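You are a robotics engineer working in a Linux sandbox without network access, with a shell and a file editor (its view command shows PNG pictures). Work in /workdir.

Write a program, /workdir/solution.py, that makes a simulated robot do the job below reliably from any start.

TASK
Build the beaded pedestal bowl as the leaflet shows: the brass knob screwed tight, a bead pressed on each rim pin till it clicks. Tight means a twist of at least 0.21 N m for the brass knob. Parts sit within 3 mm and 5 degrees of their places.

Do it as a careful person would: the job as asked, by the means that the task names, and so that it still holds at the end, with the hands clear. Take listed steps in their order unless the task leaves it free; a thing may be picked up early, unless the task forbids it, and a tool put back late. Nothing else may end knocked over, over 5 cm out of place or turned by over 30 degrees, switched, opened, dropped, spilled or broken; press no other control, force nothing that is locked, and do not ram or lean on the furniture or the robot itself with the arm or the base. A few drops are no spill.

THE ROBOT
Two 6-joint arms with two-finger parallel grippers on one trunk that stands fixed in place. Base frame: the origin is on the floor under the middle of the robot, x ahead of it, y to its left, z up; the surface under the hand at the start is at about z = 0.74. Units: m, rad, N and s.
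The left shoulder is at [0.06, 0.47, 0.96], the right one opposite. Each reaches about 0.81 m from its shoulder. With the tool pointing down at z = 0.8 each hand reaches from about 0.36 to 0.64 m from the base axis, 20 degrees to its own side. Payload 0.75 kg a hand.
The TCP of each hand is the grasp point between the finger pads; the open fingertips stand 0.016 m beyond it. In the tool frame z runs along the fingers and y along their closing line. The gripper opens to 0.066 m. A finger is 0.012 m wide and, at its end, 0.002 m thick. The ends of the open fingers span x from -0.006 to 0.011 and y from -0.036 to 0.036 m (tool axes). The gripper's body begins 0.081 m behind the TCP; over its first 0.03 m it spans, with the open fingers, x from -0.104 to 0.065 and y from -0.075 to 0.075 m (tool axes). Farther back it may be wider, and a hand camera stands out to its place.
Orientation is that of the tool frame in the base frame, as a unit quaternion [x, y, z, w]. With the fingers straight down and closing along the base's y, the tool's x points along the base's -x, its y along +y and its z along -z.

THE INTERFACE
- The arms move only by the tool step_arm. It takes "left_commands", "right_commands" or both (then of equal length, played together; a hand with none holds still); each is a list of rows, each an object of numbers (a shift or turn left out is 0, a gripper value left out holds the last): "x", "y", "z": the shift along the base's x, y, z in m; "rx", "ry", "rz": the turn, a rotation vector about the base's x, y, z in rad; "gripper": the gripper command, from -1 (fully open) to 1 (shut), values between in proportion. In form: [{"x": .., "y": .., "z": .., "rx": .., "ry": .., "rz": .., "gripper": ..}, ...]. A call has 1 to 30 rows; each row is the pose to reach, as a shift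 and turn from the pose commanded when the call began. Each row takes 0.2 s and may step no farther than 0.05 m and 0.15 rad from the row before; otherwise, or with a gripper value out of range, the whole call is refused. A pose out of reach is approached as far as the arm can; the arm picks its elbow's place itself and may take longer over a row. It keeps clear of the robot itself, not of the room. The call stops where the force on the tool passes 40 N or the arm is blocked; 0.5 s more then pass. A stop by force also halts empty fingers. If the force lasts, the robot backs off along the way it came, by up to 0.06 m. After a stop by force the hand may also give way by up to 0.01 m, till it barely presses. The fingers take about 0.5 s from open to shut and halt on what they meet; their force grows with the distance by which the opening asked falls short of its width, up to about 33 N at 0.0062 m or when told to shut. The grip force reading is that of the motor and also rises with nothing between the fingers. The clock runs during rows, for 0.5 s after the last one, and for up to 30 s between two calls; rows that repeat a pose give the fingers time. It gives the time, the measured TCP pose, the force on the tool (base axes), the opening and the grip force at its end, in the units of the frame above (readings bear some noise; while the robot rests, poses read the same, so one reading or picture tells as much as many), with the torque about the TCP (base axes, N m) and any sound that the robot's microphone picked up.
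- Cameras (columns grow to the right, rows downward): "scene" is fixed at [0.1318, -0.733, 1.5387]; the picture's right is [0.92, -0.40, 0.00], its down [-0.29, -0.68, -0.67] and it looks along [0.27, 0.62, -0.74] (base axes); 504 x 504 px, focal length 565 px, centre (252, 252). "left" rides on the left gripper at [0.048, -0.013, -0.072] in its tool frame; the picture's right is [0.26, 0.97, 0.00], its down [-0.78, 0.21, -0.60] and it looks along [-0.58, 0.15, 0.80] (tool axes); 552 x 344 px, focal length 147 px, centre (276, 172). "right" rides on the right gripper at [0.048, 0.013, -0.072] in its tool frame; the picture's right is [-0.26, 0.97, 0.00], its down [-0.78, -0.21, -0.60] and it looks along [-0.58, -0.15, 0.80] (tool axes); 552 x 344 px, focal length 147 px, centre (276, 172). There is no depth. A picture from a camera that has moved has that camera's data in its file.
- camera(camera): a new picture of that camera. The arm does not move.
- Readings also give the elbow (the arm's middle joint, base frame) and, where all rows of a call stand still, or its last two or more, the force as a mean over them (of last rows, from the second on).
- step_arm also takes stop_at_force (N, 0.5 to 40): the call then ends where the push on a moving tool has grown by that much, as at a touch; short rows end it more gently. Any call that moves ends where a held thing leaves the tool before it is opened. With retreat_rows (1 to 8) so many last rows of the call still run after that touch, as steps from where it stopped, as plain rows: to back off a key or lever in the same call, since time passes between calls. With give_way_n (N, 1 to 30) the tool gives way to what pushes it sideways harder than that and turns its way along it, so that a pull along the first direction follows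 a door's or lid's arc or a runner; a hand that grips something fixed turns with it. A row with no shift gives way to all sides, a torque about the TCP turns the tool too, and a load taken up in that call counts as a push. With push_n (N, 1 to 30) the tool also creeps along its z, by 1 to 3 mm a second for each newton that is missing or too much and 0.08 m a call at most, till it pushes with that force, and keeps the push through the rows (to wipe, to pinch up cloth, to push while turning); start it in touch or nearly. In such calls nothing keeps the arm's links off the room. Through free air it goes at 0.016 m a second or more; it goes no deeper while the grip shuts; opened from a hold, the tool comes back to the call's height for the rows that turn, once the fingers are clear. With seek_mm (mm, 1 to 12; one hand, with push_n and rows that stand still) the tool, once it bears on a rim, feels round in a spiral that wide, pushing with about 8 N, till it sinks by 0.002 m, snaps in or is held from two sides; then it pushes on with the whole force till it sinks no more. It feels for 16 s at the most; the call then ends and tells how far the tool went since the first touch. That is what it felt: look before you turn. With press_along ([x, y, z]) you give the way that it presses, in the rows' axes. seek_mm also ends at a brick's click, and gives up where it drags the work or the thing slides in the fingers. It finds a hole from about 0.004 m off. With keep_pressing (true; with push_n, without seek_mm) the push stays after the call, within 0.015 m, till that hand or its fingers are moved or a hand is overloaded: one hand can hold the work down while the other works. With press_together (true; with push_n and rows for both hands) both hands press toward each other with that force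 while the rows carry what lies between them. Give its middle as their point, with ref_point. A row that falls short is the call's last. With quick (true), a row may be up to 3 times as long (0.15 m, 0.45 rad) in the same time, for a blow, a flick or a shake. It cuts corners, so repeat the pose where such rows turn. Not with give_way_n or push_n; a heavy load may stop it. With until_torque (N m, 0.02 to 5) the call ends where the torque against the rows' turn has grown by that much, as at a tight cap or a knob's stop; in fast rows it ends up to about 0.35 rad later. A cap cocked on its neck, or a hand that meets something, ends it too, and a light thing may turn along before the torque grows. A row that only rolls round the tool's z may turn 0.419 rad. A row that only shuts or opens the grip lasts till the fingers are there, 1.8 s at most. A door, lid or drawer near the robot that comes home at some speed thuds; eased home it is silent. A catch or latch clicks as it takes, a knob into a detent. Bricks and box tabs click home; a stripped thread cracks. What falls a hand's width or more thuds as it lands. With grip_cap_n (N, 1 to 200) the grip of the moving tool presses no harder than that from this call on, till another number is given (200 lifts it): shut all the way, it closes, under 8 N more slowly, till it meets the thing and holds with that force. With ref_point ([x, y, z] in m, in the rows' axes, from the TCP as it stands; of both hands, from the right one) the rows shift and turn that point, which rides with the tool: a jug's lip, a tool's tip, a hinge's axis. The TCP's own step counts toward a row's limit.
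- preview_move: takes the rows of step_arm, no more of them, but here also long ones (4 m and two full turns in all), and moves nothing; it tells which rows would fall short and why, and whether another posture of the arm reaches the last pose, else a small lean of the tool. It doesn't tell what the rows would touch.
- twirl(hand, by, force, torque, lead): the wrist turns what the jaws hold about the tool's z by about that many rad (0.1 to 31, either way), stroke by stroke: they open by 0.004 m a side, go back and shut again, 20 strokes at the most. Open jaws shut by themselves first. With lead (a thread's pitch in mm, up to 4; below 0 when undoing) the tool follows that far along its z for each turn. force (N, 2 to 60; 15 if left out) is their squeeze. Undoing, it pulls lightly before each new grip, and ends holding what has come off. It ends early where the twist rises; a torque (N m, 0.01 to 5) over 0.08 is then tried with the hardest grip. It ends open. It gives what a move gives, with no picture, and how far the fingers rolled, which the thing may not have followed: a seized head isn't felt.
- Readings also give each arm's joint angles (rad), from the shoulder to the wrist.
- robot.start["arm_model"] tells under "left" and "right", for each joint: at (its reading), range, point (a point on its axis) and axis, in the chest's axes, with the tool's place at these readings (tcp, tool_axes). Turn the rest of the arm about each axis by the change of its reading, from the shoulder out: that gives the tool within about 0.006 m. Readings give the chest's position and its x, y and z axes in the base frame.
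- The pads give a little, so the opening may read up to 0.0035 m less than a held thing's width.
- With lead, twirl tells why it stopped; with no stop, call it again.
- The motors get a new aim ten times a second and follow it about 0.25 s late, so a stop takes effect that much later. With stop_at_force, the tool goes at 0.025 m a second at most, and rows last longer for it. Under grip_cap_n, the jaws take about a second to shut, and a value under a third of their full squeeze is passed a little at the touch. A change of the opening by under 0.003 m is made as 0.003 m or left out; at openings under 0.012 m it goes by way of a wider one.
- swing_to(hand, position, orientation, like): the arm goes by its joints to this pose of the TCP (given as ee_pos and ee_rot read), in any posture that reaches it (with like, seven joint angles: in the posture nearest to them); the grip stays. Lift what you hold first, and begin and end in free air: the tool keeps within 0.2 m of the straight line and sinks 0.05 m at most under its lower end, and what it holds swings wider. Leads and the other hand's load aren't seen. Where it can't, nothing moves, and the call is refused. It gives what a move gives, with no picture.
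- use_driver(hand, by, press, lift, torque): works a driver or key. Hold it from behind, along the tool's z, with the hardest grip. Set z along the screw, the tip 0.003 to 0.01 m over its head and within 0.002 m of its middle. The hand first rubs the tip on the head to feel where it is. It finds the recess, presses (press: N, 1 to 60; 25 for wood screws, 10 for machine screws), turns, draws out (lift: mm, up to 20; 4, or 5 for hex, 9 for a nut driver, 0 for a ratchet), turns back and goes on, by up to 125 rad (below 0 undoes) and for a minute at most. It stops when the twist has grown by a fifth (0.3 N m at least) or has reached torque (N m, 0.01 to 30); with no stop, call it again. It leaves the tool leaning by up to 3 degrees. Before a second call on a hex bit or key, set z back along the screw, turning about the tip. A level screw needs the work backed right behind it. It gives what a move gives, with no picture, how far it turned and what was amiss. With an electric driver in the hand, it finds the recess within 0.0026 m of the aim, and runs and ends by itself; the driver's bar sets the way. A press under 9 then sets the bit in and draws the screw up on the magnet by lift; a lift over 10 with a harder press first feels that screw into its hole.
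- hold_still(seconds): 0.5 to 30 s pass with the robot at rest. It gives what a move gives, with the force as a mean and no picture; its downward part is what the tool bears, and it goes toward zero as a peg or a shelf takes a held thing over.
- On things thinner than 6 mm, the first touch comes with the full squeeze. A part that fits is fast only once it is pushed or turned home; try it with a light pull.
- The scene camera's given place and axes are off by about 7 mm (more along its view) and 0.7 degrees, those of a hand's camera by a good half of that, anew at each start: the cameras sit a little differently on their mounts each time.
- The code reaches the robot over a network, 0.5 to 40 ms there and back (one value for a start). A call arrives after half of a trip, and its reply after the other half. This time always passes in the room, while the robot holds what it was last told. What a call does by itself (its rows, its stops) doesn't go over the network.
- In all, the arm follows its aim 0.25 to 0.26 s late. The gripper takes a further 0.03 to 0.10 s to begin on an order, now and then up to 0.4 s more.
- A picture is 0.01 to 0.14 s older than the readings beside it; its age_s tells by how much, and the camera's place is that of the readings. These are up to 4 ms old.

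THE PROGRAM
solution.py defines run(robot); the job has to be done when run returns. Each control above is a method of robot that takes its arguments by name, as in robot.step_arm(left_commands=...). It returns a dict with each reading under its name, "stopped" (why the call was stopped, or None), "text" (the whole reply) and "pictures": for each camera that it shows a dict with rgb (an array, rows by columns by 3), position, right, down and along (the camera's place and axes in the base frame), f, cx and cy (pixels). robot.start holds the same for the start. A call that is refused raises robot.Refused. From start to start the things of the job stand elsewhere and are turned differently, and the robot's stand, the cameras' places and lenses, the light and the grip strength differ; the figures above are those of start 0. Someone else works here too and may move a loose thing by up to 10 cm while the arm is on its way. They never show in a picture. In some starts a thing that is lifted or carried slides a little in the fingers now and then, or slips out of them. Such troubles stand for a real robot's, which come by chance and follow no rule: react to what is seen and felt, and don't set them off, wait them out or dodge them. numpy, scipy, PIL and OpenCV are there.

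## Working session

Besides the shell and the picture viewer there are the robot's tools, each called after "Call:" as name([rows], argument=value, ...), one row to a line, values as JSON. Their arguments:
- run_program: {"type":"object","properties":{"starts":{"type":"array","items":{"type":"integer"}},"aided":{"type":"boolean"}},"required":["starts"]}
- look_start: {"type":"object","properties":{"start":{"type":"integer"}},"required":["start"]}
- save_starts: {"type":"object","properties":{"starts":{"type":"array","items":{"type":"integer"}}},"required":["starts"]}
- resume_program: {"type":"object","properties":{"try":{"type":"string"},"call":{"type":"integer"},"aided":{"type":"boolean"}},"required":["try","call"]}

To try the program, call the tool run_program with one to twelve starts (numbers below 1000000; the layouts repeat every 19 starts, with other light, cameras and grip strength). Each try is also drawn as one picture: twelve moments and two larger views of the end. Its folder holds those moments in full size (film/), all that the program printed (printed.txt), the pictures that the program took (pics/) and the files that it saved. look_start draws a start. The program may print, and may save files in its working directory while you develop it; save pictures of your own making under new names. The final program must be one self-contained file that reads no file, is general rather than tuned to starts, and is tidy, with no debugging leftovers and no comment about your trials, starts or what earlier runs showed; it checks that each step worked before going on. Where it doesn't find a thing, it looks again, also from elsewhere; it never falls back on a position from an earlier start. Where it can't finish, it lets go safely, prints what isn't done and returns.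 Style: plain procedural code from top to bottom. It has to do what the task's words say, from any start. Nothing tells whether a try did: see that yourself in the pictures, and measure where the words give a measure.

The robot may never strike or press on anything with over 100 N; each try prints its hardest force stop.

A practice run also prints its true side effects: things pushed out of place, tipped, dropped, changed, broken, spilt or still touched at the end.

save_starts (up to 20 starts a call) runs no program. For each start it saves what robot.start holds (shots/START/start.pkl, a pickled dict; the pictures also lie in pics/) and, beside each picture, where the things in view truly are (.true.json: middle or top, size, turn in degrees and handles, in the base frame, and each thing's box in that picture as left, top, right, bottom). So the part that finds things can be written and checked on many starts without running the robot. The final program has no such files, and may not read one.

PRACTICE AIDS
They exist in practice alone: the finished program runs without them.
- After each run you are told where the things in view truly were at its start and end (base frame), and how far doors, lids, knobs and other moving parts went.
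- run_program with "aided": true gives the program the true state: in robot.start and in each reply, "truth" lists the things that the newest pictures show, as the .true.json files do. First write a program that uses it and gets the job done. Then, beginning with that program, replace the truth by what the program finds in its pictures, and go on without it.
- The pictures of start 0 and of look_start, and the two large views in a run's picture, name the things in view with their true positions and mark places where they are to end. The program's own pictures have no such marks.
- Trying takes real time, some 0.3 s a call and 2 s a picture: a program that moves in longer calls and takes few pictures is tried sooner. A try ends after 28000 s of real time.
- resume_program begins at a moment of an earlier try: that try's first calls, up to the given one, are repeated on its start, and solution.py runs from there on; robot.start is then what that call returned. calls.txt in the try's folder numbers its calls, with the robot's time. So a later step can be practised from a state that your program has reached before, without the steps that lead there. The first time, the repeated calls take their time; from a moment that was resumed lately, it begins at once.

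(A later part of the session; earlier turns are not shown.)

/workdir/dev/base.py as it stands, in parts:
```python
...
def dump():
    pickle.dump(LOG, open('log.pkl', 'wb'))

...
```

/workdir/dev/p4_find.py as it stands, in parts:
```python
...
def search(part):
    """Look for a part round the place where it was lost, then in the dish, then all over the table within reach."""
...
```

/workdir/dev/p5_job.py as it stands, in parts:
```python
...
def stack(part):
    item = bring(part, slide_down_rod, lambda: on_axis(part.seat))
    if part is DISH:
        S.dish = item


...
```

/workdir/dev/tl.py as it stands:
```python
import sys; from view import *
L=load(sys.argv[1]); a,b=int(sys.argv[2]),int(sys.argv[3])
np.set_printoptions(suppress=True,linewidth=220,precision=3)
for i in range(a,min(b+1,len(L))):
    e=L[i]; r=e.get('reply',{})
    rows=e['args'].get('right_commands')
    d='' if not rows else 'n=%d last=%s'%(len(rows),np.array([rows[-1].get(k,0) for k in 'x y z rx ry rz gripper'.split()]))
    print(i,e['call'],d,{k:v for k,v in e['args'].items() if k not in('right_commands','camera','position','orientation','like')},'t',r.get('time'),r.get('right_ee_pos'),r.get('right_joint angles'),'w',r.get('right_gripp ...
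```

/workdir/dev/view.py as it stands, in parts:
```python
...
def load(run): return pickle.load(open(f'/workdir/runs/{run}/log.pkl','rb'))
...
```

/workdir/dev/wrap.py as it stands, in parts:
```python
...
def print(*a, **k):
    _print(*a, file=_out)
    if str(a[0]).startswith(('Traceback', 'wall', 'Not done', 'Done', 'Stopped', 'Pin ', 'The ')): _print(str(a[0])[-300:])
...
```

```bash
cd /workdir && cat > dev/t27.py <<'E'
import pickle,glob,sys,re,numpy as np
np.set_printoptions(suppress=True,precision=3,linewidth=200)
from scipy.spatial.transform import Rotation
out=[];ok=[]
for f in sorted(glob.glob('runs/03[3-9]_*/log.pkl')):
    try: L=pickle.load(open(f,'rb'))
    except Exception as e: print(f,e); continue
    for i,c in enumerate(L):
        r=c.get('reply')
        if not r or 'right_ee_pos' not in r or c['call']=='camera': continue
        rec=(f.split('/')[1],i,np.array(r['right_ee_pos']),Rotation.from_quat(r['right_ee_rot']).as_matrix(),np.array(r['right_joint angles']),np.array(r['right_elbow']))
        if 'out of reach' in r['text']:
            m=re.search(r'out of reach[^\n]*',r['text']).group(0)
            out.append(rec+(m,))
        else: ok.append(rec)
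    del L
pickle.dump((out,ok),open('dev/reach.pkl','wb'))
for o in out: print(o[0],o[1],o[2],'w',o[2]-0.2*o[3][:,2],'q',o[4],o[6][40:200])
E
python dev/t27.py | cut -c1-300 | head -120
```

```text
033_start1 156 [ 0.175 -0.197  0.857] w [ 0.125 -0.139  1.042] q [ 1.377  0.19   0.     2.117 -0.344  1.11   2.494] rm can: row 25 (row 25: the arm would meet the robot's body; short by 0.012 m and 0.0 rad)
033_start1 160 [ 0.19  -0.255  0.835] w [ 0.24  -0.226  1.026] q [ 0.937  0.143  0.     2.264  0.133  1.007 -2.349] rm can: row 16 (row 16: the arm would meet the robot's body; short by 0.023 m and 0.0 rad)
033_start1 166 [ 0.173 -0.017  0.851] w [0.111 0.031 1.035] q [ 1.47   0.661  0.     1.342 -0.349  1.375  2.262] rm can: row 25 (row 25: the arm would meet the robot's body; short by 0.019 m and 0.017 rad)
033_start1 169 [0.174 0.066 0.946] w [0.1   0.111 1.126] q [ 1.503  1.07   0.     0.251 -0.438  1.998  1.979] rm can: row 1 (row 1: the arm is stretched; short by 0.005 m and 0.035 rad)
033_start1 170 [ 0.127 -0.045  0.851] w [ 0.095 -0.074  1.047] q [ 1.482  0.339  0.     1.864 -0.206  0.792  1.391] rm can: row 15 (row 15: the arm would meet the robot's body; short by 0.005 m and 0.0 rad)
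033_start1 180 [ 0.331 -0.003  0.838] w [0.357 0.053 1.028] q [ 1.054  1.236  0.     0.251 -0.024  1.972  1.129] rm can: row 4 (row 4: joint 2 at its end (1 is at the shoulder); short by 0.01 m and 0.017 rad)
033_start1 181 [0.362 0.016 0.886] w [0.365 0.038 1.084] q [ 1.031  1.134  0.     0.264 -0.047  1.843  1.122] rm can: row 4 (row 4: the arm is stretched; short by 0.017 m and 0.052 rad)
033_start1 211 [ 0.174 -0.262  0.848] w [ 0.215 -0.133  0.995] q [ 1.14   0.386  0.     2.012 -0.087  1.485  2.697] rm can: row 27 (row 27: the arm would meet the robot's body; short by 0.005 m and 0.0 rad)
033_start1 214 [ 0.32  -0.171  0.938] w [ 0.376 -0.027  1.065] q [ 0.951  0.768  0.     1.037 -0.239  2.189  2.496] rm can: row 2 (row 2: joint 5 at its end (1 is at the shoulder); short by 0.007 m and 0.0 rad)
033_start1 216 [ 0.114 -0.376  0.945] w [ 0.165 -0.417  1.133] q [ 0.468 -0.792  0.     2.632  0.304  1.45  -2.009] rm can: row 21 (row 21: the arm would meet the robot's body; short by 0.014 m and 0.017 rad)
033_start1 236 [ 0.627 -0.452  0.934] w [ 0.43  -0.452  0.971] q [ 0.049  0.445  0.     2.019 -3.065  0.71  -1.311] rm can: row 3 (row 3: joint 4 at its end (1 is at the shoulder); short by 0.022 m and 0.07 rad)
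033_start1 238 [ 0.625 -0.453  0.937] w [ 0.428 -0.452  0.973] q [ 0.049  0.436  0.     2.026 -3.065  0.71  -1.304] rm can: row 1 (row 1: joint 4 at its end (1 is at the shoulder); short by 0.007 m and 0.052 rad)
033_start1 241 [ 0.513 -0.372  0.922] w [ 0.613 -0.294  1.076] q [ 0.309  0.962  0.     0.63  -0.271  2.187  0.22 ] rm can: row 29 (row 29: joint 5 at its end (1 is at the shoulder); short by 0.004 m and 0.052 rad)
033_start1 242 [ 0.511 -0.37   0.922] w [ 0.613 -0.294  1.076] q [ 0.307  0.962  0.     0.63  -0.258  2.194  0.265] rm can: row 1 (row 1: joint 5 at its end (1 is at the shoulder); short by 0.005 m and 0.052 rad)
033_start1 244 [ 0.511 -0.37   0.922] w [ 0.613 -0.294  1.076] q [ 0.307  0.962  0.     0.63  -0.258  2.196  0.265] rm can: row 1 (row 1: joint 5 at its end (1 is at the shoulder); short by 0.035 m and 0.087 rad)
033_start1 253 [ 0.229 -0.4    0.78 ] w [ 0.228 -0.379  0.979] q [ 0.499  0.058  0.     2.693 -0.23   0.449  0.262] rm can: row 2 (row 2: the arm would meet the robot's body; short by 0.016 m and 0.157 rad)
033_start1 262 [ 0.548 -0.25   1.049] w [ 0.615 -0.381  1.186] q [ 0.161  0.949  0.     0.281  0.883  2.023 -1.175] rm can: row 16 (row 16: the arm is stretched; short by 0.01 m and 0.035 rad)
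033_start1 274 [ 0.467 -0.271  0.982] w [ 0.582 -0.28   1.145] q [ 0.351  0.799  0.     0.709  0.297  2.187 -1.799] rm can: row 9 (row 9: joint 5 at its end (1 is at the shoulder); short by 0.005 m and 0.017 rad)
033_start9 325 [ 0.158 -0.104  0.854] w [ 0.121 -0.062  1.047] q [ 1.421  0.377  0.     1.799 -0.23   1.159  2.354] rm can: row 27 (row 27: the arm would meet the robot's body; short by 0.011 m and 0.0 rad)
033_start9 329 [ 0.192 -0.15   0.839] w [ 0.245 -0.139  1.031] q [ 1.061  0.319  0.     1.958  0.234  1.056 -2.361] rm can: row 15 (row 15: the arm would meet the robot's body; short by 0.014 m and 0.0 rad)
033_start9 336 [ 0.147 -0.095  0.854] w [ 0.121 -0.048  1.046] q [ 1.426  0.415  0.     1.737 -0.175  1.213  2.208] rm can: row 25 (row 25: the arm would meet the robot's body; short by 0.021 m and 0.0 rad)
033_start9 340 [ 0.175 -0.149  0.854] w [ 0.223 -0.125  1.046] q [ 1.129  0.295  0.     1.934  0.182  1.136 -2.169] rm can: row 15 (row 15: the arm would meet the robot's body; short by 0.02 m and 0.017 rad)
033_start9 368 [0.474 0.038 0.886] w [ 0.447 -0.019  1.075] q [ 0.86   1.161  0.     0.243  0.084  1.429 -0.209] rm can: row 16 (row 16: the arm is stretched; short by 0.013 m and 0.017 rad)
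033_start9 370 [0.475 0.034 0.887] w [ 0.451 -0.023  1.077] q [ 0.852  1.162  0.     0.236  0.099  1.447 -0.208] rm can: row 1 (row 1: the arm is stretched; short by 0.023 m and 0.035 rad)
033_start9 371 [0.476 0.028 0.887] w [ 0.456 -0.028  1.079] q [ 0.84   1.152  0.     0.251  0.113  1.461 -0.206] rm can: row 5 (row 5: the arm is stretched; short by 0.007 m and 0.0 rad)
033_start9 387 [0.204 0.164 0.915] w [0.189 0.103 1.105] q [ 1.349  1.084  0.     0.295 -0.009  1.442  0.278] rm can: row 3 (row 3: the arm is stretched; short by 0.01 m and 0.0 rad)
033_start9 402 [ 0.159 -0.404  0.895] w [ 0.218 -0.397  1.086] q [ 0.433 -0.431  0.     2.613  0.099  1.251  2.637] rm can: row 1 (row 1: the arm would meet the robot's body; short by 0.017 m and 0.0 rad)
033_start9 407 [ 0.178 -0.424  0.919] w [ 0.211 -0.444  1.115] q [ 0.176 -0.595  0.     2.601  0.131  1.285 -2.299] rm can: row 17 (row 17: the arm would meet the robot's body; short by 0.02 m and 0.017 rad)
033_start9 412 [ 0.144 -0.413  0.929] w [ 0.237 -0.386  1.104] q [ 0.442 -0.394  0.     2.512  0.08   1.525  2.004] rm can: row 14 (row 14: the arm would meet the robot's body; short by 0.02 m and 0.07 rad)
033_start9 419 [ 0.589 -0.312  0.773] w [ 0.615 -0.272  0.968] q [ 0.342  1.129  0.     0.665 -0.143  1.539  2.122] rm can: row 2 (row 2: joint 2 at its end (1 is at the shoulder); short by 0.015 m and 0.017 rad)
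033_start9 431 [ 0.222 -0.256  1.034] w [ 0.387 -0.356  0.983] q [ 0.335  0.36   0.     2.119  1.155  2.187 -0.461] rm can: row 22 (row 22: joint 5 at its end (1 is at the shoulder); short by 0.007 m and 0.052 rad)
033_start9 452 [ 0.325 -0.219  0.786] w [ 0.515 -0.241  0.844] q [ 0.466  1.075  0.     1.257  0.604  1.965 -0.644] rm can: row 4 (row 4: joint 2 at its end (1 is at the shoulder); short by 0.005 m and 0.0 rad)
033_start9 457 [ 0.381 -0.195  0.783] w [ 0.564 -0.216  0.861] q [ 0.468  1.222  0.     0.857  0.618  2.08  -0.518] rm can: row 2 (row 2: joint 2 at its end (1 is at the shoulder); short by 0.024 m and 0.035 rad)
033_start9 459 [ 0.386 -0.187  0.782] w [ 0.567 -0.221  0.859] q [ 0.457  1.227  0.     0.852  0.672  2.047 -0.41 ] rm can: row 2 (row 2: joint 2 at its end (1 is at the shoulder); short by 0.022 m and 0.122 rad)
033_start9 462 [ 0.401 -0.17   0.821] w [ 0.581 -0.217  0.892] q [ 0.452  1.223  0.     0.74   0.789  2.117 -0.508] rm can: row 2 (row 2: joint 2 at its end (1 is at the shoulder); short by 0.033 m and 0.087 rad)
033_start9 464 [ 0.501 -0.162  0.799] w [ 0.609 -0.315  0.868] q [ 0.276  1.23   0.     0.812  1.1    1.691 -0.496] rm can: row 7 (row 7: joint 2 at its end (1 is at the shoulder); short by 0.019 m and 0.035 rad)
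033_start9 465 [ 0.492 -0.175  0.807] w [ 0.598 -0.337  0.857] q [ 0.243  1.189  0.     0.944  1.173  1.71  -0.798] rm can: row 3 (row 3: joint 2 at its end (1 is at the shoulder); short by 0.028 m and 0.017 rad)
033_start9 467 [ 0.49  -0.176  0.807] w [ 0.598 -0.337  0.857] q [ 0.243  1.187  0.     0.946  1.169  1.719 -0.813] rm can: row 1 (row 1: joint 2 at its end (1 is at the shoulder); short by 0.012 m and 0.087 rad)
033_start9 468 [ 0.487 -0.173  0.798] w [ 0.58  -0.337  0.865] q [ 0.251  1.101  0.     1.103  1.141  1.571 -0.969] rm can: row 5 (row 5: joint 2 at its end (1 is at the shoulder); short by 0.023 m and 0.07 rad)
034_start1 369 [0.34  0.011 0.768] w [0.215 0.042 0.921] q [ 1.276  0.967  0.     1.166 -0.794  1.119 -1.293] rm can: row 1 (row 1: the arm would meet the robot's body; short by 0.027 m and 0.0 rad)
034_start1 370 [0.34  0.011 0.768] w [0.215 0.042 0.921] q [ 1.276  0.967  0.     1.166 -0.794  1.119 -1.293] rm can: row 1 (row 1: the arm would meet the robot's body; short by 0.032 m and 0.0 rad)
034_start1 372 [0.338 0.009 0.77 ] w [0.215 0.041 0.924] q [ 1.276  0.962  0.     1.169 -0.784  1.127 -1.276] rm can: row 1 (row 1: the arm would meet the robot's body; short by 0.002 m and 0.07 rad)
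034_start1 374 [0.338 0.009 0.77 ] w [0.215 0.041 0.924] q [ 1.276  0.96   0.     1.169 -0.784  1.127 -1.276] rm can: row 1 (row 1: the arm would meet the robot's body; short by 0.032 m and 0.0 rad)
034_start1 375 [0.338 0.009 0.77 ] w [0.215 0.041 0.924] q [ 1.276  0.96   0.     1.169 -0.784  1.127 -1.276] rm can: row 1 (row 1: the arm would meet the robot's body; short by 0.033 m and 0.0 rad)
034_start11 162 [0.318 0.001 0.793] w [0.228 0.038 0.968] q [ 1.25   0.878  0.     1.173 -0.546  1.187 -1.318] rm can: row 19 (row 19: the arm would meet the robot's body; short by 0.006 m and 0.0 rad)
034_start11 164 [0.318 0.001 0.79 ] w [0.228 0.038 0.965] q [ 1.25   0.881  0.     1.173 -0.546  1.185 -1.316] rm can: row 2 (row 2: the arm would meet the robot's body; short by 0.007 m and 0.0 rad)
034_start11 165 [0.317 0.001 0.79 ] w [0.228 0.037 0.965] q [ 1.25   0.881  0.     1.173 -0.546  1.185 -1.316] rm can: row 1 (row 1: the arm would meet the robot's body; short by 0.008 m and 0.0 rad)
034_start11 322 [ 0.446 -0.144  0.866] w [ 0.447 -0.148  1.066] q [ 0.695  0.618  0.     1.309  0.019  1.206 -2.025] rm can: row 1 (row 1: the arm can't take that pose from this posture; short by 0.0 m and 0.052 rad)
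034_start5 333 [0.326 0.007 0.81 ] w [ 0.207 -0.011  0.97 ] q [ 1.26   0.71   0.     1.499 -0.84   0.806 -1.548] rm can: row 9 (row 9: the arm would meet the robot's body; short by 0.023 m and 0.0 rad)
034_start5 335 [0.326 0.007 0.81 ] w [ 0.207 -0.011  0.97 ] q [ 1.26   0.71   0.     1.499 -0.841  0.805 -1.548] rm can: row 1 (row 1: the arm would meet the robot's body; short by 0.01 m and 0.0 rad)
034_start5 336 [0.326 0.007 0.81 ] w [ 0.207 -0.011  0.97 ] q [ 1.26   0.71   0.     1.497 -0.841  0.805 -1.548] rm can: row 1 (row 1: the arm would meet the robot's body; short by 0.009 m and 0.017 rad)
038_start19 238 [ 0.449 -0.147  0.868] w [ 0.448 -0.145  1.068] q [ 0.698  0.623  0.     1.29  -0.014  1.229 -2.215] rm can: row 1 (row 1: the arm can't take that pose from this posture; short by 0.0 m and 0.052 rad)
038_start28 227 [ 0.447 -0.141  0.867] w [ 0.444 -0.147  1.066] q [ 0.7    0.607  0.     1.325  0.014  1.178 -1.93 ] rm can: row 1 (row 1: the arm can't take that pose from this posture; short by 0.0 m and 0.07 rad)
039_start31 147 [ 0.317 -0.204  0.818] w [ 0.198 -0.211  0.979] q [ 1.08   0.264  0.     2.327 -1.274  0.559 -0.948] rm can: row 30 (row 30: the arm would meet the robot's body; short by 0.012 m and 0.0 rad)
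039_start31 149 [ 0.317 -0.203  0.818] w [ 0.198 -0.211  0.979] q [ 1.08   0.265  0.     2.323 -1.281  0.555 -0.948] rm can: row 1 (row 1: the arm would meet the robot's body; short by 0.013 m and 0.0 rad)
039_start31 151 [ 0.317 -0.202  0.818] w [ 0.199 -0.211  0.978] q [ 1.079  0.267  0.     2.323 -1.283  0.553 -0.941] rm can: row 1 (row 1: the arm would meet the robot's body; short by 0.01 m and 0.122 rad)
039_start31 152 [ 0.318 -0.202  0.818] w [ 0.199 -0.211  0.978] q [ 1.079  0.267  0.     2.323 -1.283  0.553 -0.939] rm can: row 1 (row 1: the arm would meet the robot's body; short by 0.009 m and 0.14 rad)
039_start31 153 [ 0.318 -0.202  0.818] w [ 0.199 -0.211  0.978] q [ 1.079  0.267  0.     2.323 -1.283  0.553 -0.939] rm can: row 1 (row 1: the arm would meet the robot's body; short by 0.009 m and 0.122 rad)
039_start31 154 [ 0.318 -0.202  0.818] w [ 0.199 -0.211  0.978] q [ 1.079  0.267  0.     2.323 -1.283  0.553 -0.939] rm can: row 1 (row 1: the arm would meet the robot's body; short by 0.013 m and 0.122 rad)
039_start31 155 [ 0.318 -0.202  0.818] w [ 0.199 -0.211  0.978] q [ 1.079  0.267  0.     2.323 -1.283  0.552 -0.939] rm can: row 1 (row 1: the arm would meet the robot's body; short by 0.016 m and 0.122 rad)
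039_start31 156 [ 0.318 -0.202  0.818] w [ 0.199 -0.211  0.978] q [ 1.079  0.267  0.     2.321 -1.283  0.552 -0.939] rm can: row 1 (row 1: the arm would meet the robot's body; short by 0.02 m and 0.122 rad)
039_start31 157 [ 0.318 -0.202  0.818] w [ 0.199 -0.211  0.978] q [ 1.079  0.267  0.     2.321 -1.283  0.552 -0.939] rm can: row 1 (row 1: the arm would meet the robot's body; short by 0.023 m and 0.122 rad)
039_start31 160 [ 0.318 -0.202  0.818] w [ 0.199 -0.211  0.978] q [ 1.079  0.269  0.     2.321 -1.285  0.552 -0.939] rm can: row 1 (row 1: the arm would meet the robot's body; short by 0.021 m and 0.105 rad)
039_start31 163 [ 0.111 -0.202  1.266] w [ 0.087 -0.389  1.198] q [ 1.255 -0.969  0.     2.478 -0.545 -0.342  3.037] rm can: row 9 (row 9: joint 6 at its end (1 is at the shoulder); short by 0.006 m and 0.052 rad)
039_start31 166 [ 0.147 -0.201  1.233] w [ 0.085 -0.389  1.205] q [ 1.265 -0.97   0.     2.452 -2.981  0.049  1.328] rm can: row 10 (row 10: joint 4 at its end (1 is at the shoulder); short by 0.003 m and 0.07 rad)
039_start31 169 [ 0.141 -0.197  1.208] w [ 0.086 -0.389  1.213] q [ 1.262 -0.967  0.     2.426 -2.941 -0.14  -3.012] rm can: row 12 (row 12: joint 6 at its end (1 is at the shoulder); short by 0.004 m and 0.052 rad)
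```

```bash
cd /workdir && cat > dev/t28.py <<'E'
import pickle,numpy as np
np.set_printoptions(suppress=True,precision=3,linewidth=200)
def lattice(x, y, z, step=0.015):
    return np.stack(np.meshgrid(*(np.linspace(a, b, int((b - a) / step) + 2) for a, b in (x, y, z))), -1).reshape(-1, 3)
HAND = np.concatenate([lattice((-0.022, 0.022), (-0.075, 0.075), (-0.107, -0.081)), lattice((0.03, 0.065), (-0.005, 0.035), (-0.1, -0.068)),
                       lattice((-0.13, -0.04), (-0.038, 0.038), (-0.152, -0.103)), lattice((-0.04, 0.04), (-0.04, 0.04), (-0.24, -0.107), 0.025)])
out,ok=pickle.load(open('dev/reach.pkl','rb'))
def m(o):
    P=o[2]+HAND@o[3].T; i=P[:,0].argmin(); r=np.hypot(P[:,0],P[:,1]); j=r.argmin()
    return P[i],HAND[i],r[j],P[j]
seen=set()
for o in out:
    if 'body' in o[6]:
        k=tuple(np.round(o[2],2))
        if k in seen: continue
        seen.add(k); print(o[0],o[1],o[2],'w',o[2]-0.2*o[3][:,2],*m(o))
print('ok')
rows=sorted(((m(o)[0][0],o) for o in ok),key=lambda t:t[0])
for x,o in rows[:25]: print(o[0],o[1],o[2],'w',o[2]-0.2*o[3][:,2],*m(o))
print('038')
rows=sorted(((m(o)[0][0],o) for o in ok if o[0][:3]=='038'),key=lambda t:t[0])
for x,o in rows[:400:20]: print(o[0],o[1],o[2],'w',o[2]-0.2*o[3][:,2],*m(o))
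print('038 wrist x')
rows=sorted((((o[2]-0.2*o[3][:,2])[0],o) for o in ok if o[0][:3]=='038'),key=lambda t:t[0])
for x,o in rows[:400:20]: print(o[0],o[1],o[2],'w',o[2]-0.2*o[3][:,2],*m(o))
E
python dev/t28.py; cd dev; python tl.py 039_start31 145 172 | cut -c1-330
```

```text
033_start1 156 [ 0.175 -0.197  0.857] w [ 0.125 -0.139  1.042] [ 0.061 -0.122  1.062] [ 0.04 -0.04 -0.24] 0.13377631960916314 [ 0.077 -0.109  1.063]
033_start1 160 [ 0.19  -0.255  0.835] w [ 0.24  -0.226  1.026] [ 0.087 -0.207  0.961] [-0.13  -0.038 -0.103] 0.22351417102452842 [ 0.1   -0.2    1.008]
033_start1 166 [ 0.173 -0.017  0.851] w [0.111 0.031 1.035] [0.045 0.033 1.055] [ 0.04 -0.04 -0.24] 0.05551588919050285 [0.045 0.033 1.055]
033_start1 170 [ 0.127 -0.045  0.851] w [ 0.095 -0.074  1.047] [ 0.04  -0.039  0.94 ] [ 0.065  0.035 -0.1  ] 0.056197756444642914 [ 0.04  -0.039  0.94 ]
033_start1 211 [ 0.174 -0.262  0.848] w [ 0.215 -0.133  0.995] [ 0.115 -0.191  0.911] [ 0.022 -0.075 -0.081] 0.1944021205309242 [ 0.179 -0.075  1.008]
033_start1 216 [ 0.114 -0.376  0.945] w [ 0.165 -0.417  1.133] [ 0.023 -0.344  1.085] [-0.13   0.038 -0.103] 0.29629586204024533 [ 0.073 -0.287  1.084]
033_start1 253 [ 0.229 -0.4    0.78 ] w [ 0.228 -0.379  0.979] [ 0.155 -0.386  0.879] [ 0.065  0.035 -0.1  ] 0.3749128552490651 [ 0.176 -0.331  0.88 ]
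033_start9 325 [ 0.158 -0.104  0.854] w [ 0.121 -0.062  1.047] [ 0.059 -0.053  1.074] [ 0.04 -0.04 -0.24] 0.07887969364390662 [ 0.059 -0.053  1.074]
033_start9 329 [ 0.192 -0.15   0.839] w [ 0.245 -0.139  1.031] [ 0.09  -0.125  0.972] [-0.13  -0.038 -0.103] 0.15399002978715512 [ 0.09  -0.125  0.972]
033_start9 336 [ 0.147 -0.095  0.854] w [ 0.121 -0.048  1.046] [ 0.06  -0.044  1.078] [ 0.04 -0.04 -0.24] 0.07439178336664509 [ 0.06  -0.044  1.078]
033_start9 340 [ 0.175 -0.149  0.854] w [ 0.223 -0.125  1.046] [ 0.071 -0.105  0.981] [-0.13  -0.038 -0.103] 0.12700644363636696 [ 0.071 -0.105  0.981]
033_start9 402 [ 0.159 -0.404  0.895] w [ 0.218 -0.397  1.086] [ 0.084 -0.477  1.029] [-0.13  -0.038 -0.103] 0.36432707607941167 [ 0.14  -0.336  0.983]
033_start9 407 [ 0.178 -0.424  0.919] w [ 0.211 -0.444  1.115] [ 0.074 -0.379  1.046] [-0.13   0.038 -0.103] 0.3442174618571925 [ 0.124 -0.321  1.044]
033_start9 412 [ 0.144 -0.413  0.929] w [ 0.237 -0.386  1.104] [ 0.115 -0.377  1.032] [ 0.022 -0.075 -0.081] 0.3793987048576616 [ 0.17  -0.339  0.982]
034_start1 369 [0.34  0.011 0.768] w [0.215 0.042 0.921] [0.139 0.011 0.803] [-0.13   0.038 -0.152] 0.13985592148014744 [0.139 0.011 0.803]
034_start11 162 [0.318 0.001 0.793] w [0.228 0.038 0.968] [0.129 0.031 0.864] [-0.13   0.038 -0.152] 0.13295847306995162 [0.129 0.031 0.864]
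034_start5 333 [0.326 0.007 0.81 ] w [ 0.207 -0.011  0.97 ] [0.127 0.005 0.852] [-0.13  -0.038 -0.152] 0.12692468720338945 [0.127 0.005 0.852]
039_start31 147 [ 0.317 -0.204  0.818] w [ 0.198 -0.211  0.979] [ 0.121 -0.171  0.864] [-0.13  -0.038 -0.152] 0.20943881045607304 [ 0.121 -0.171  0.864]
ok
033_start1 173 [0.095 0.014 0.944] w [0.024 0.026 1.13 ] [-0.038  0.002  1.151] [ 0.04 -0.04 -0.24] 0.005555277247857016 [ 0.002 -0.005  1.048]
033_start1 172 [ 0.097 -0.008  0.931] w [ 0.027 -0.007  1.119] [-0.032 -0.036  1.14 ] [ 0.04 -0.04 -0.24] 0.002675305817125441 [0.    0.003 1.081]
033_start5 320 [0.162 0.102 0.951] w [0.04  0.084 1.108] [-0.022  0.114  1.114] [ 0.04  0.04 -0.24] 0.03583784991984912 [-0.008  0.035  1.116]
039_start31 162 [ 0.032 -0.241  1.323] w [ 0.085 -0.387  1.197] [-0.018 -0.319  1.283] [ 0.065  0.035 -0.068] 0.2551520880247339 [ 0.048 -0.251  1.212]
033_start2 308 [0.174 0.092 0.948] w [0.056 0.087 1.108] [-0.006  0.118  1.114] [ 0.04  0.04 -0.24] 0.04000632999135715 [0.007 0.039 1.12 ]
033_start1 185 [ 0.187 -0.18   0.954] w [ 0.068 -0.17   1.114] [ 0.003 -0.147  1.114] [ 0.04  0.04 -0.24] 0.1313030989570455 [ 0.063 -0.115  1.156]
033_start1 184 [ 0.189 -0.185  0.947] w [ 0.069 -0.176  1.107] [ 0.003 -0.153  1.107] [ 0.04  0.04 -0.24] 0.13753350684709242 [ 0.063 -0.122  1.15 ]
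039_start31 165 [ 0.144 -0.199  1.225] w [ 0.085 -0.389  1.205] [ 0.006 -0.324  1.307] [-0.13   0.038 -0.152] 0.255621772373892 [ 0.047 -0.251  1.202]
039_start31 171 [ 0.139 -0.198  1.216] w [ 0.087 -0.391  1.218] [ 0.007 -0.32   1.121] [-0.13  -0.038 -0.152] 0.259526761980909 [ 0.044 -0.256  1.233]
033_start5 318 [0.19  0.104 0.918] w [0.069 0.086 1.077] [0.007 0.116 1.083] [ 0.04  0.04 -0.24] 0.04258033428429465 [0.021 0.037 1.085]
039_start31 161 [ 0.207 -0.239  1.129] w [ 0.085 -0.386  1.188] [ 0.008 -0.268  1.159] [-0.13  -0.038 -0.152] 0.23542033309322197 [ 0.038 -0.232  1.144]
033_start1 177 [ 0.11  -0.164  0.94 ] w [ 0.08  -0.291  1.091] [ 0.019 -0.32   1.108] [ 0.04  0.04 -0.24] 0.1719001976050852 [ 0.047 -0.165  1.033]
033_start2 306 [0.2   0.093 0.915] w [0.082 0.088 1.077] [0.021 0.12  1.082] [ 0.04  0.04 -0.24] 0.05279839166668578 [0.033 0.041 1.089]
033_start1 176 [ 0.117 -0.165  0.932] w [ 0.086 -0.288  1.087] [ 0.025 -0.318  1.103] [ 0.04  0.04 -0.24] 0.1727373062945172 [ 0.053 -0.164  1.025]
033_start1 168 [0.172 0.059 0.944] w [0.098 0.108 1.123] [0.03  0.11  1.139] [ 0.04 -0.04 -0.24] 0.08053366851780686 [0.069 0.041 1.026]
033_start1 182 [ 0.212 -0.197  0.904] w [ 0.1   -0.199  1.069] [ 0.035 -0.175  1.073] [ 0.04  0.04 -0.24] 0.17430058875900467 [ 0.065 -0.162  1.094]
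039_start31 168 [ 0.121 -0.198  1.172] w [ 0.086 -0.391  1.212] [ 0.035 -0.428  1.185] [ 0.04 -0.04 -0.24] 0.24946494809191191 [ 0.05  -0.244  1.226]
033_start9 327 [ 0.145 -0.06   0.959] w [ 0.107 -0.02   1.151] [ 0.044 -0.011  1.179] [ 0.04 -0.04 -0.24] 0.04546392868071769 [ 0.044 -0.011  1.179]
034_start5 338 [ 0.245 -0.003  0.948] w [ 0.124 -0.02   1.107] [ 0.045 -0.003  0.988] [-0.13  -0.038 -0.152] 0.04515457229579444 [ 0.045 -0.003  0.988]
034_start5 339 [ 0.245 -0.005  0.952] w [ 0.124 -0.019  1.111] [ 0.045 -0.005  0.992] [-0.13  -0.038 -0.152] 0.045449864399397945 [ 0.045 -0.005  0.992]
033_start1 174 [ 0.136 -0.159  0.898] w [ 0.11  -0.268  1.064] [ 0.047 -0.198  0.987] [ 0.022  0.075 -0.107] 0.16866850590071722 [ 0.071 -0.153  0.989]
033_start1 158 [ 0.17  -0.148  0.958] w [ 0.111 -0.089  1.141] [ 0.047 -0.07   1.158] [ 0.04 -0.04 -0.24] 0.0843635790725527 [ 0.047 -0.07   1.158]
033_start9 338 [ 0.148 -0.044  0.95 ] w [0.117 0.019 1.137] [0.055 0.026 1.167] [ 0.04 -0.04 -0.24] 0.06097994362575877 [0.055 0.026 1.167]
034_start11 167 [0.249 0.029 0.937] w [0.159 0.067 1.112] [0.06  0.058 1.008] [-0.13   0.038 -0.152] 0.08390809395261192 [0.06  0.058 1.008]
034_start11 168 [0.25  0.031 0.949] w [0.16  0.068 1.123] [0.061 0.059 1.019] [-0.13   0.038 -0.152] 0.08515777474794188 [0.061 0.059 1.019]
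038
038_start18 125 [ 0.231 -0.142  0.952] w [ 0.187 -0.178  1.144] [ 0.126 -0.166  1.174] [ 0.04  0.04 -0.24] 0.1861813129981832 [ 0.155 -0.104  1.053]
038_start27 107 [ 0.295 -0.223  0.766] w [ 0.29  -0.216  0.965] [ 0.156 -0.227  0.915] [-0.13   0.038 -0.152] 0.23051949996172955 [ 0.173 -0.153  0.913]
038_start28 108 [ 0.299 -0.193  0.765] w [ 0.296 -0.199  0.965] [ 0.163 -0.216  0.915] [-0.13   0.038 -0.152] 0.2236151025543591 [ 0.175 -0.139  0.868]
038_start22 624 [ 0.283 -0.05   0.77 ] w [ 0.307 -0.064  0.968] [ 0.165 -0.027  0.89 ] [-0.13   0.038 -0.103] 0.16695048679203717 [ 0.165 -0.027  0.89 ]
038_start20 124 [ 0.304 -0.197  0.765] w [ 0.298 -0.184  0.965] [ 0.167 -0.211  0.915] [-0.13   0.038 -0.152] 0.2212566549779168 [ 0.175 -0.136  0.91 ]
038_start22 629 [ 0.288 -0.052  0.969] w [ 0.314 -0.068  1.167] [ 0.169 -0.037  1.09 ] [-0.13   0.038 -0.103] 0.1731961908332642 [ 0.169 -0.037  1.09 ]
038_start23 111 [ 0.306 -0.215  0.794] w [ 0.308 -0.209  0.994] [ 0.172 -0.219  0.898] [-0.13   0.038 -0.103] 0.2380435933972166 [ 0.19  -0.143  0.945]
038_start29 111 [ 0.305 -0.2    0.951] w [ 0.311 -0.216  1.15 ] [ 0.175 -0.186  1.06 ] [-0.13   0.038 -0.103] 0.23943331493036143 [ 0.209 -0.118  1.064]
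038_start22 748 [ 0.266 -0.085  0.883] w [ 0.249 -0.145  1.073] [ 0.183 -0.092  0.986] [ 0.022  0.075 -0.107] 0.20327032551166335 [ 0.185 -0.084  0.961]
038_start18 113 [ 0.279 -0.138  0.951] w [ 0.272 -0.088  1.144] [ 0.197 -0.113  1.052] [ 0.022 -0.075 -0.107] 0.22659639582288357 [ 0.22  -0.053  1.174]
038_start20 415 [ 0.378 -0.307  0.966] w [ 0.308 -0.29   1.153] [ 0.203 -0.335  1.067] [-0.13   0.038 -0.152] 0.3295927086567199 [ 0.203 -0.26   1.06 ]
038_start22 601 [ 0.283 -0.091  0.885] w [ 0.293 -0.162  1.071] [ 0.21  -0.135  0.958] [ 0.022  0.075 -0.081] 0.2341498325978283 [ 0.214 -0.094  0.974]
038_start27 456 [ 0.397 -0.1    0.922] w [ 0.318 -0.12   1.105] [ 0.214 -0.128  1.006] [-0.13  -0.038 -0.152] 0.24936682960335488 [ 0.214 -0.128  1.006]
038_start27 54 [ 0.293 -0.143  0.766] w [ 0.287 -0.137  0.966] [ 0.216 -0.115  0.87 ] [ 0.022  0.075 -0.107] 0.24459563970808393 [ 0.216 -0.115  0.87 ]
038_start22 767 [ 0.284 -0.06   0.813] w [ 0.31  -0.099  1.007] [ 0.217 -0.08   0.901] [-0.022  0.075 -0.081] 0.22363831571345363 [0.222 0.028 0.945]
038_start22 835 [ 0.287 -0.002  0.957] w [0.306 0.048 1.15 ] [0.22  0.04  1.037] [ 0.022 -0.075 -0.081] 0.2205114023898402 [ 0.22  -0.002  1.048]
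038_start23 1 [ 0.287 -0.378  1.024] w [ 0.289 -0.377  1.224] [ 0.223 -0.343  1.092] [ 0.065  0.035 -0.068] 0.4028675444306133 [ 0.266 -0.303  1.104]
038_start24 59 [ 0.304 -0.113  0.765] w [ 0.298 -0.11   0.965] [ 0.225 -0.092  0.87 ] [ 0.022  0.075 -0.107] 0.2431905788302338 [ 0.225 -0.092  0.87 ]
038_start29 0 [ 0.291 -0.395  1.022] w [ 0.293 -0.394  1.222] [ 0.227 -0.36   1.091] [ 0.065  0.035 -0.068] 0.41835469596088304 [ 0.27  -0.32   1.103]
038_start20 8 [ 0.365 -0.341  0.867] w [ 0.292 -0.36   1.053] [ 0.228 -0.344  1.072] [ 0.04  0.04 -0.24] 0.40207151755806647 [ 0.276 -0.293  0.953]
038 wrist x
038_start18 119 [ 0.234 -0.185  0.949] w [ 0.186 -0.177  1.143] [ 0.129 -0.206  1.171] [ 0.04 -0.04 -0.24] 0.19491907608868322 [ 0.147 -0.128  1.173]
038_start22 918 [ 0.285 -0.059  0.768] w [ 0.236 -0.101  0.957] [ 0.174 -0.091  0.985] [ 0.04  0.04 -0.24] 0.1961070428304307 [ 0.174 -0.091  0.985]
038_start22 650 [ 0.256 -0.005  0.954] w [0.249 0.041 1.148] [0.176 0.003 1.059] [ 0.022 -0.075 -0.107] 0.17573358453996749 [0.176 0.003 1.059]
038_start22 613 [ 0.276 -0.046  0.794] w [0.269 0.001 0.988] [ 0.195 -0.035  0.898] [ 0.022 -0.075 -0.107] 0.19791069309897796 [ 0.195 -0.035  0.898]
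038_start22 809 [ 0.295 -0.057  0.77 ] w [ 0.276 -0.13   0.956] [ 0.208 -0.082  0.868] [ 0.022  0.075 -0.107] 0.2225724047542652 [ 0.211 -0.072  0.844]
038_start22 689 [0.314 0.002 0.808] w [ 0.282 -0.033  1.002] [ 0.223 -0.02   1.036] [ 0.04  0.04 -0.24] 0.22373708991375088 [ 0.223 -0.02   1.036]
038_start27 53 [ 0.293 -0.143  0.765] w [ 0.287 -0.136  0.965] [ 0.216 -0.116  0.869] [ 0.022  0.075 -0.107] 0.244683090071995 [ 0.216 -0.116  0.869]
038_start22 696 [0.326 0.007 0.768] w [ 0.291 -0.027  0.962] [ 0.232 -0.013  0.996] [ 0.04  0.04 -0.24] 0.23250281915786325 [ 0.232 -0.013  0.996]
038_start27 28 [ 0.304 -0.046  0.802] w [ 0.294 -0.04   1.001] [ 0.223 -0.025  0.904] [ 0.022  0.075 -0.107] 0.22431671559516883 [ 0.223 -0.025  0.904]
038_start25 118 [ 0.301 -0.193  0.809] w [ 0.297 -0.194  1.009] [ 0.163 -0.207  0.958] [-0.13   0.038 -0.152] 0.22126433037754276 [ 0.177 -0.132  0.959]
038_start28 48 [ 0.3   -0.113  0.809] w [ 0.298 -0.12   1.009] [ 0.223 -0.097  0.916] [ 0.022  0.075 -0.107] 0.24351548058665218 [ 0.224 -0.096  0.89 ]
038_start25 125 [ 0.3   -0.194  0.769] w [ 0.299 -0.196  0.969] [ 0.164 -0.206  0.919] [-0.13   0.038 -0.152] 0.22282799265082687 [ 0.18  -0.131  0.871]
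038_start22 961 [ 0.29  -0.003  0.771] w [ 0.3   -0.066  0.96 ] [ 0.219 -0.047  0.845] [-0.022 -0.075 -0.081] 0.22038811206390338 [ 0.22  -0.006  0.859]
038_start28 50 [ 0.302 -0.112  0.77 ] w [ 0.301 -0.117  0.97 ] [ 0.226 -0.095  0.877] [ 0.022  0.075 -0.107] 0.24475945282103428 [ 0.226 -0.094  0.851]
038_start22 656 [ 0.286 -0.06   0.811] w [ 0.302 -0.08   1.01 ] [ 0.216 -0.054  0.9  ] [ 0.022 -0.075 -0.081] 0.2226254453195536 [ 0.216 -0.054  0.9  ]
038_start22 680 [0.323 0.    0.796] w [ 0.304 -0.057  0.987] [ 0.239 -0.004  0.899] [ 0.022  0.075 -0.107] 0.2388892330301163 [ 0.239 -0.004  0.899]
038_start21 16 [ 0.369 -0.034  0.916] w [ 0.306 -0.028  1.105] [ 0.242 -0.045  1.127] [ 0.04  0.04 -0.24] 0.24592869449411606 [ 0.242 -0.045  1.127]
038_start22 624 [ 0.283 -0.05   0.77 ] w [ 0.307 -0.064  0.968] [ 0.165 -0.027  0.89 ] [-0.13   0.038 -0.103] 0.16695048679203717 [ 0.165 -0.027  0.89 ]
038_start29 119 [ 0.301 -0.199  0.791] w [ 0.308 -0.205  0.991] [ 0.169 -0.204  0.899] [-0.13   0.038 -0.103] 0.23054587734577714 [ 0.19  -0.131  0.9  ]
038_start26 56 [ 0.308 -0.106  0.766] w [ 0.309 -0.102  0.966] [ 0.236 -0.076  0.847] [ 0.022  0.075 -0.081] 0.247541163497367 [ 0.236 -0.075  0.873]
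145 camera  {} t None None None w None F None   
146 step_arm n=6 last=[-0.026 -0.067  0.119  0.03  -0.033  0.024  0.   ] {} t 240.9 [0.3381, -0.3115, 0.9607] [0.178, -0.274, 0.0, 2.361, 0.799, 0.84, -1.48] w 0.0656 F [-0.6, 0.1, -3.6]   
147 step_arm n=30 last=[-0.015  0.115 -0.16  -1.241 -0.912  1.61  -0.297] {} t 247.5 [0.3165, -0.2038, 0.818] [1.08, 0.264, 0.0, 2.327, -1.274, 0.559, -0.948] w 0.0427 F [-2.5, -3.3, 3.6]   
148 camera  {} t None None None w None F None   
149 step_arm n=7 last=[ 0.046  0.009 -0.06   0.013 -0.004  0.005  0.   ] {} t 248.3 [0.3171, -0.2027, 0.818] [1.08, 0.265, 0.0, 2.323, -1.281, 0.555, -0.948] w 0.0427 F [-2.1, -3.0, 3.7]   
150 camera  {} t None None None w None F None   
151 step_arm n=12 last=[ 0.014  0.025 -0.073 -0.453 -0.232  0.746  0.   ] {} t 249.2 [0.3174, -0.2024, 0.8179] [1.079, 0.267, 0.0, 2.323, -1.283, 0.553, -0.941] w 0.0427 F [-1.9, -1.8, 1.2]   
152 step_arm n=15 last=[ 0.005  0.075 -0.057 -0.497 -0.445  1.113  0.   ] {} t 249.9 [0.3175, -0.2023, 0.8179] [1.079, 0.267, 0.0, 2.323, -1.283, 0.553, -0.939] w 0.0427 F [-1.4, -2.1, 2.4]   
153 step_arm n=15 last=[-0.053  0.093 -0.073 -0.438 -0.442  1.123  0.   ] {} t 250.6 [0.3175, -0.2022, 0.8179] [1.079, 0.267, 0.0, 2.323, -1.283, 0.553, -0.939] w 0.0427 F [-1.7, -1.6, 2.7]   
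154 step_arm n=15 last=[-0.113  0.084 -0.097 -0.386 -0.417  1.141  0.   ] {} t 251.3 [0.3178, -0.2021, 0.8179] [1.079, 0.267, 0.0, 2.323, -1.283, 0.553, -0.939] w 0.0427 F [-1.4, -2.5, 1.9]   
155 step_arm n=15 last=[-0.162  0.047 -0.124 -0.352 -0.373  1.162  0.   ] {} t 252.1 [0.3178, -0.202, 0.8179] [1.079, 0.267, 0.0, 2.323, -1.283, 0.552, -0.939] w 0.0427 F [-1.5, -2.0, 2.9]   
156 step_arm n=15 last=[-0.188 -0.012 -0.147 -0.339 -0.319  1.185  0.   ] {} t 252.8 [0.3178, -0.202, 0.8179] [1.079, 0.267, 0.0, 2.321, -1.283, 0.552, -0.939] w 0.0427 F [-1.8, -1.4, 2.1]   
157 step_arm n=15 last=[-0.185 -0.083 -0.163 -0.351 -0.263  1.202  0.   ] {} t 253.5 [0.3179, -0.2019, 0.8179] [1.079, 0.267, 0.0, 2.321, -1.283, 0.552, -0.939] w 0.0427 F [-1.3, -1.9, 2.9]   
158 step_arm n=1 last=[0. 0. 0. 0. 0. 0. 1.] {} t 254.4 [0.3179, -0.2019, 0.8177] [1.079, 0.269, 0.0, 2.321, -1.283, 0.552, -0.939] w 0.0 F [-1.8, -2.2, 2.5]   
159 step_arm n=1 last=[ 0.     0.     0.     0.     0.     0.    -0.297] {} t 255.3 [0.3179, -0.2018, 0.8176] [1.079, 0.269, 0.0, 2.321, -1.285, 0.552, -0.939] w 0.0432 F [-1.5, -2.4, 4.0]   
160 step_arm n=14 last=[-0.172 -0.057  0.299  0.975 -0.45   0.316  0.   ] {} t 256.3 [0.318, -0.2017, 0.8176] [1.079, 0.269, 0.0, 2.321, -1.285, 0.552, -0.939] w 0.0432 F [-1.0, -2.7, 3.0]   
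161 step_arm n=12 last=[-0.113 -0.04   0.318  1.064 -0.082  0.084  0.   ] {} t 259.2 [0.2073, -0.2395, 1.1295] [1.285, -0.963, 0.0, 2.508, -0.878, 0.518, -1.042] w 0.0432 F [0.9, 0.6, -3.8]   
162 swing_to  {'hand': 'right'} t 262.2 [0.0322, -0.2415, 1.3232] [1.278, -0.965, 0.0, 2.478, -0.663, -0.855, 2.047] w 0.0432 F [-1.5, -1.5, -2.6]   
163 step_arm n=30 last=[ 0.265 -0.118 -0.207 -1.737 -2.499 -0.699 -1.   ] {} t 264.6 [0.111, -0.2023, 1.2662] [1.255, -0.969, 0.0, 2.478, -0.545, -0.342, 3.037] w 0.0659 F [0.9, 1.1, -0.4]   
164 camera  {} t None None None w None F None   
165 swing_to  {'hand': 'right'} t 268.4 [0.1438, -0.1986, 1.2251] [1.278, -0.969, 0.0, 2.454, -2.583, 0.019, 2.098] w 0.0659 F [-0.7, -0.4, -1.3]   
166 step_arm n=30 last=[ 0.18  -0.112 -0.011 -1.934 -2.21  -0.46  -1.   ] {} t 271.0 [0.1466, -0.2008, 1.2329] [1.265, -0.97, 0.0, 2.452, -2.981, 0.049, 1.328] w 0.0659 F [-2.9, 0.9, -2.1]   
167 camera  {} t None None None w None F None   
168 swing_to  {'hand': 'right'} t 274.1 [0.1209, -0.1977, 1.1719] [1.253, -0.97, 0.0, 2.429, -2.726, -0.344, -1.892] w 0.0659 F [-0.4, 2.1, -1.5]   
169 step_arm n=30 last=[ 0.163 -0.059  0.086 -1.103 -2.175 -0.389 -1.   ] {} t 277.4 [0.1413, -0.1973, 1.2076] [1.262, -0.967, 0.0, 2.426, -2.941, -0.14, -3.012] w 0.0659 F [-1.3, -3.3, -2.7]   
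170 camera  {} t None None None w None F None   
171 swing_to  {'hand': 'right'} t 280.9 [0.1391, -0.1977, 1.2161] [1.248, -0.969, 0.0, 2.412, -2.733, -0.147, 0.094] w 0.0659 F [-0.3, 0.3, -1.2]   
172 step_arm n=30 last=[ 0.148 -0.036  0.047  1.558  2.484  0.245 -1.   ] {} t 287.5 [0.2841, -0.2342, 1.2655] [0.922, -0.784, 0.0, 2.3, -2.166, 0.218, 2.496] w 0.0659 F [-1.2, -1.1, -2.2]   
```

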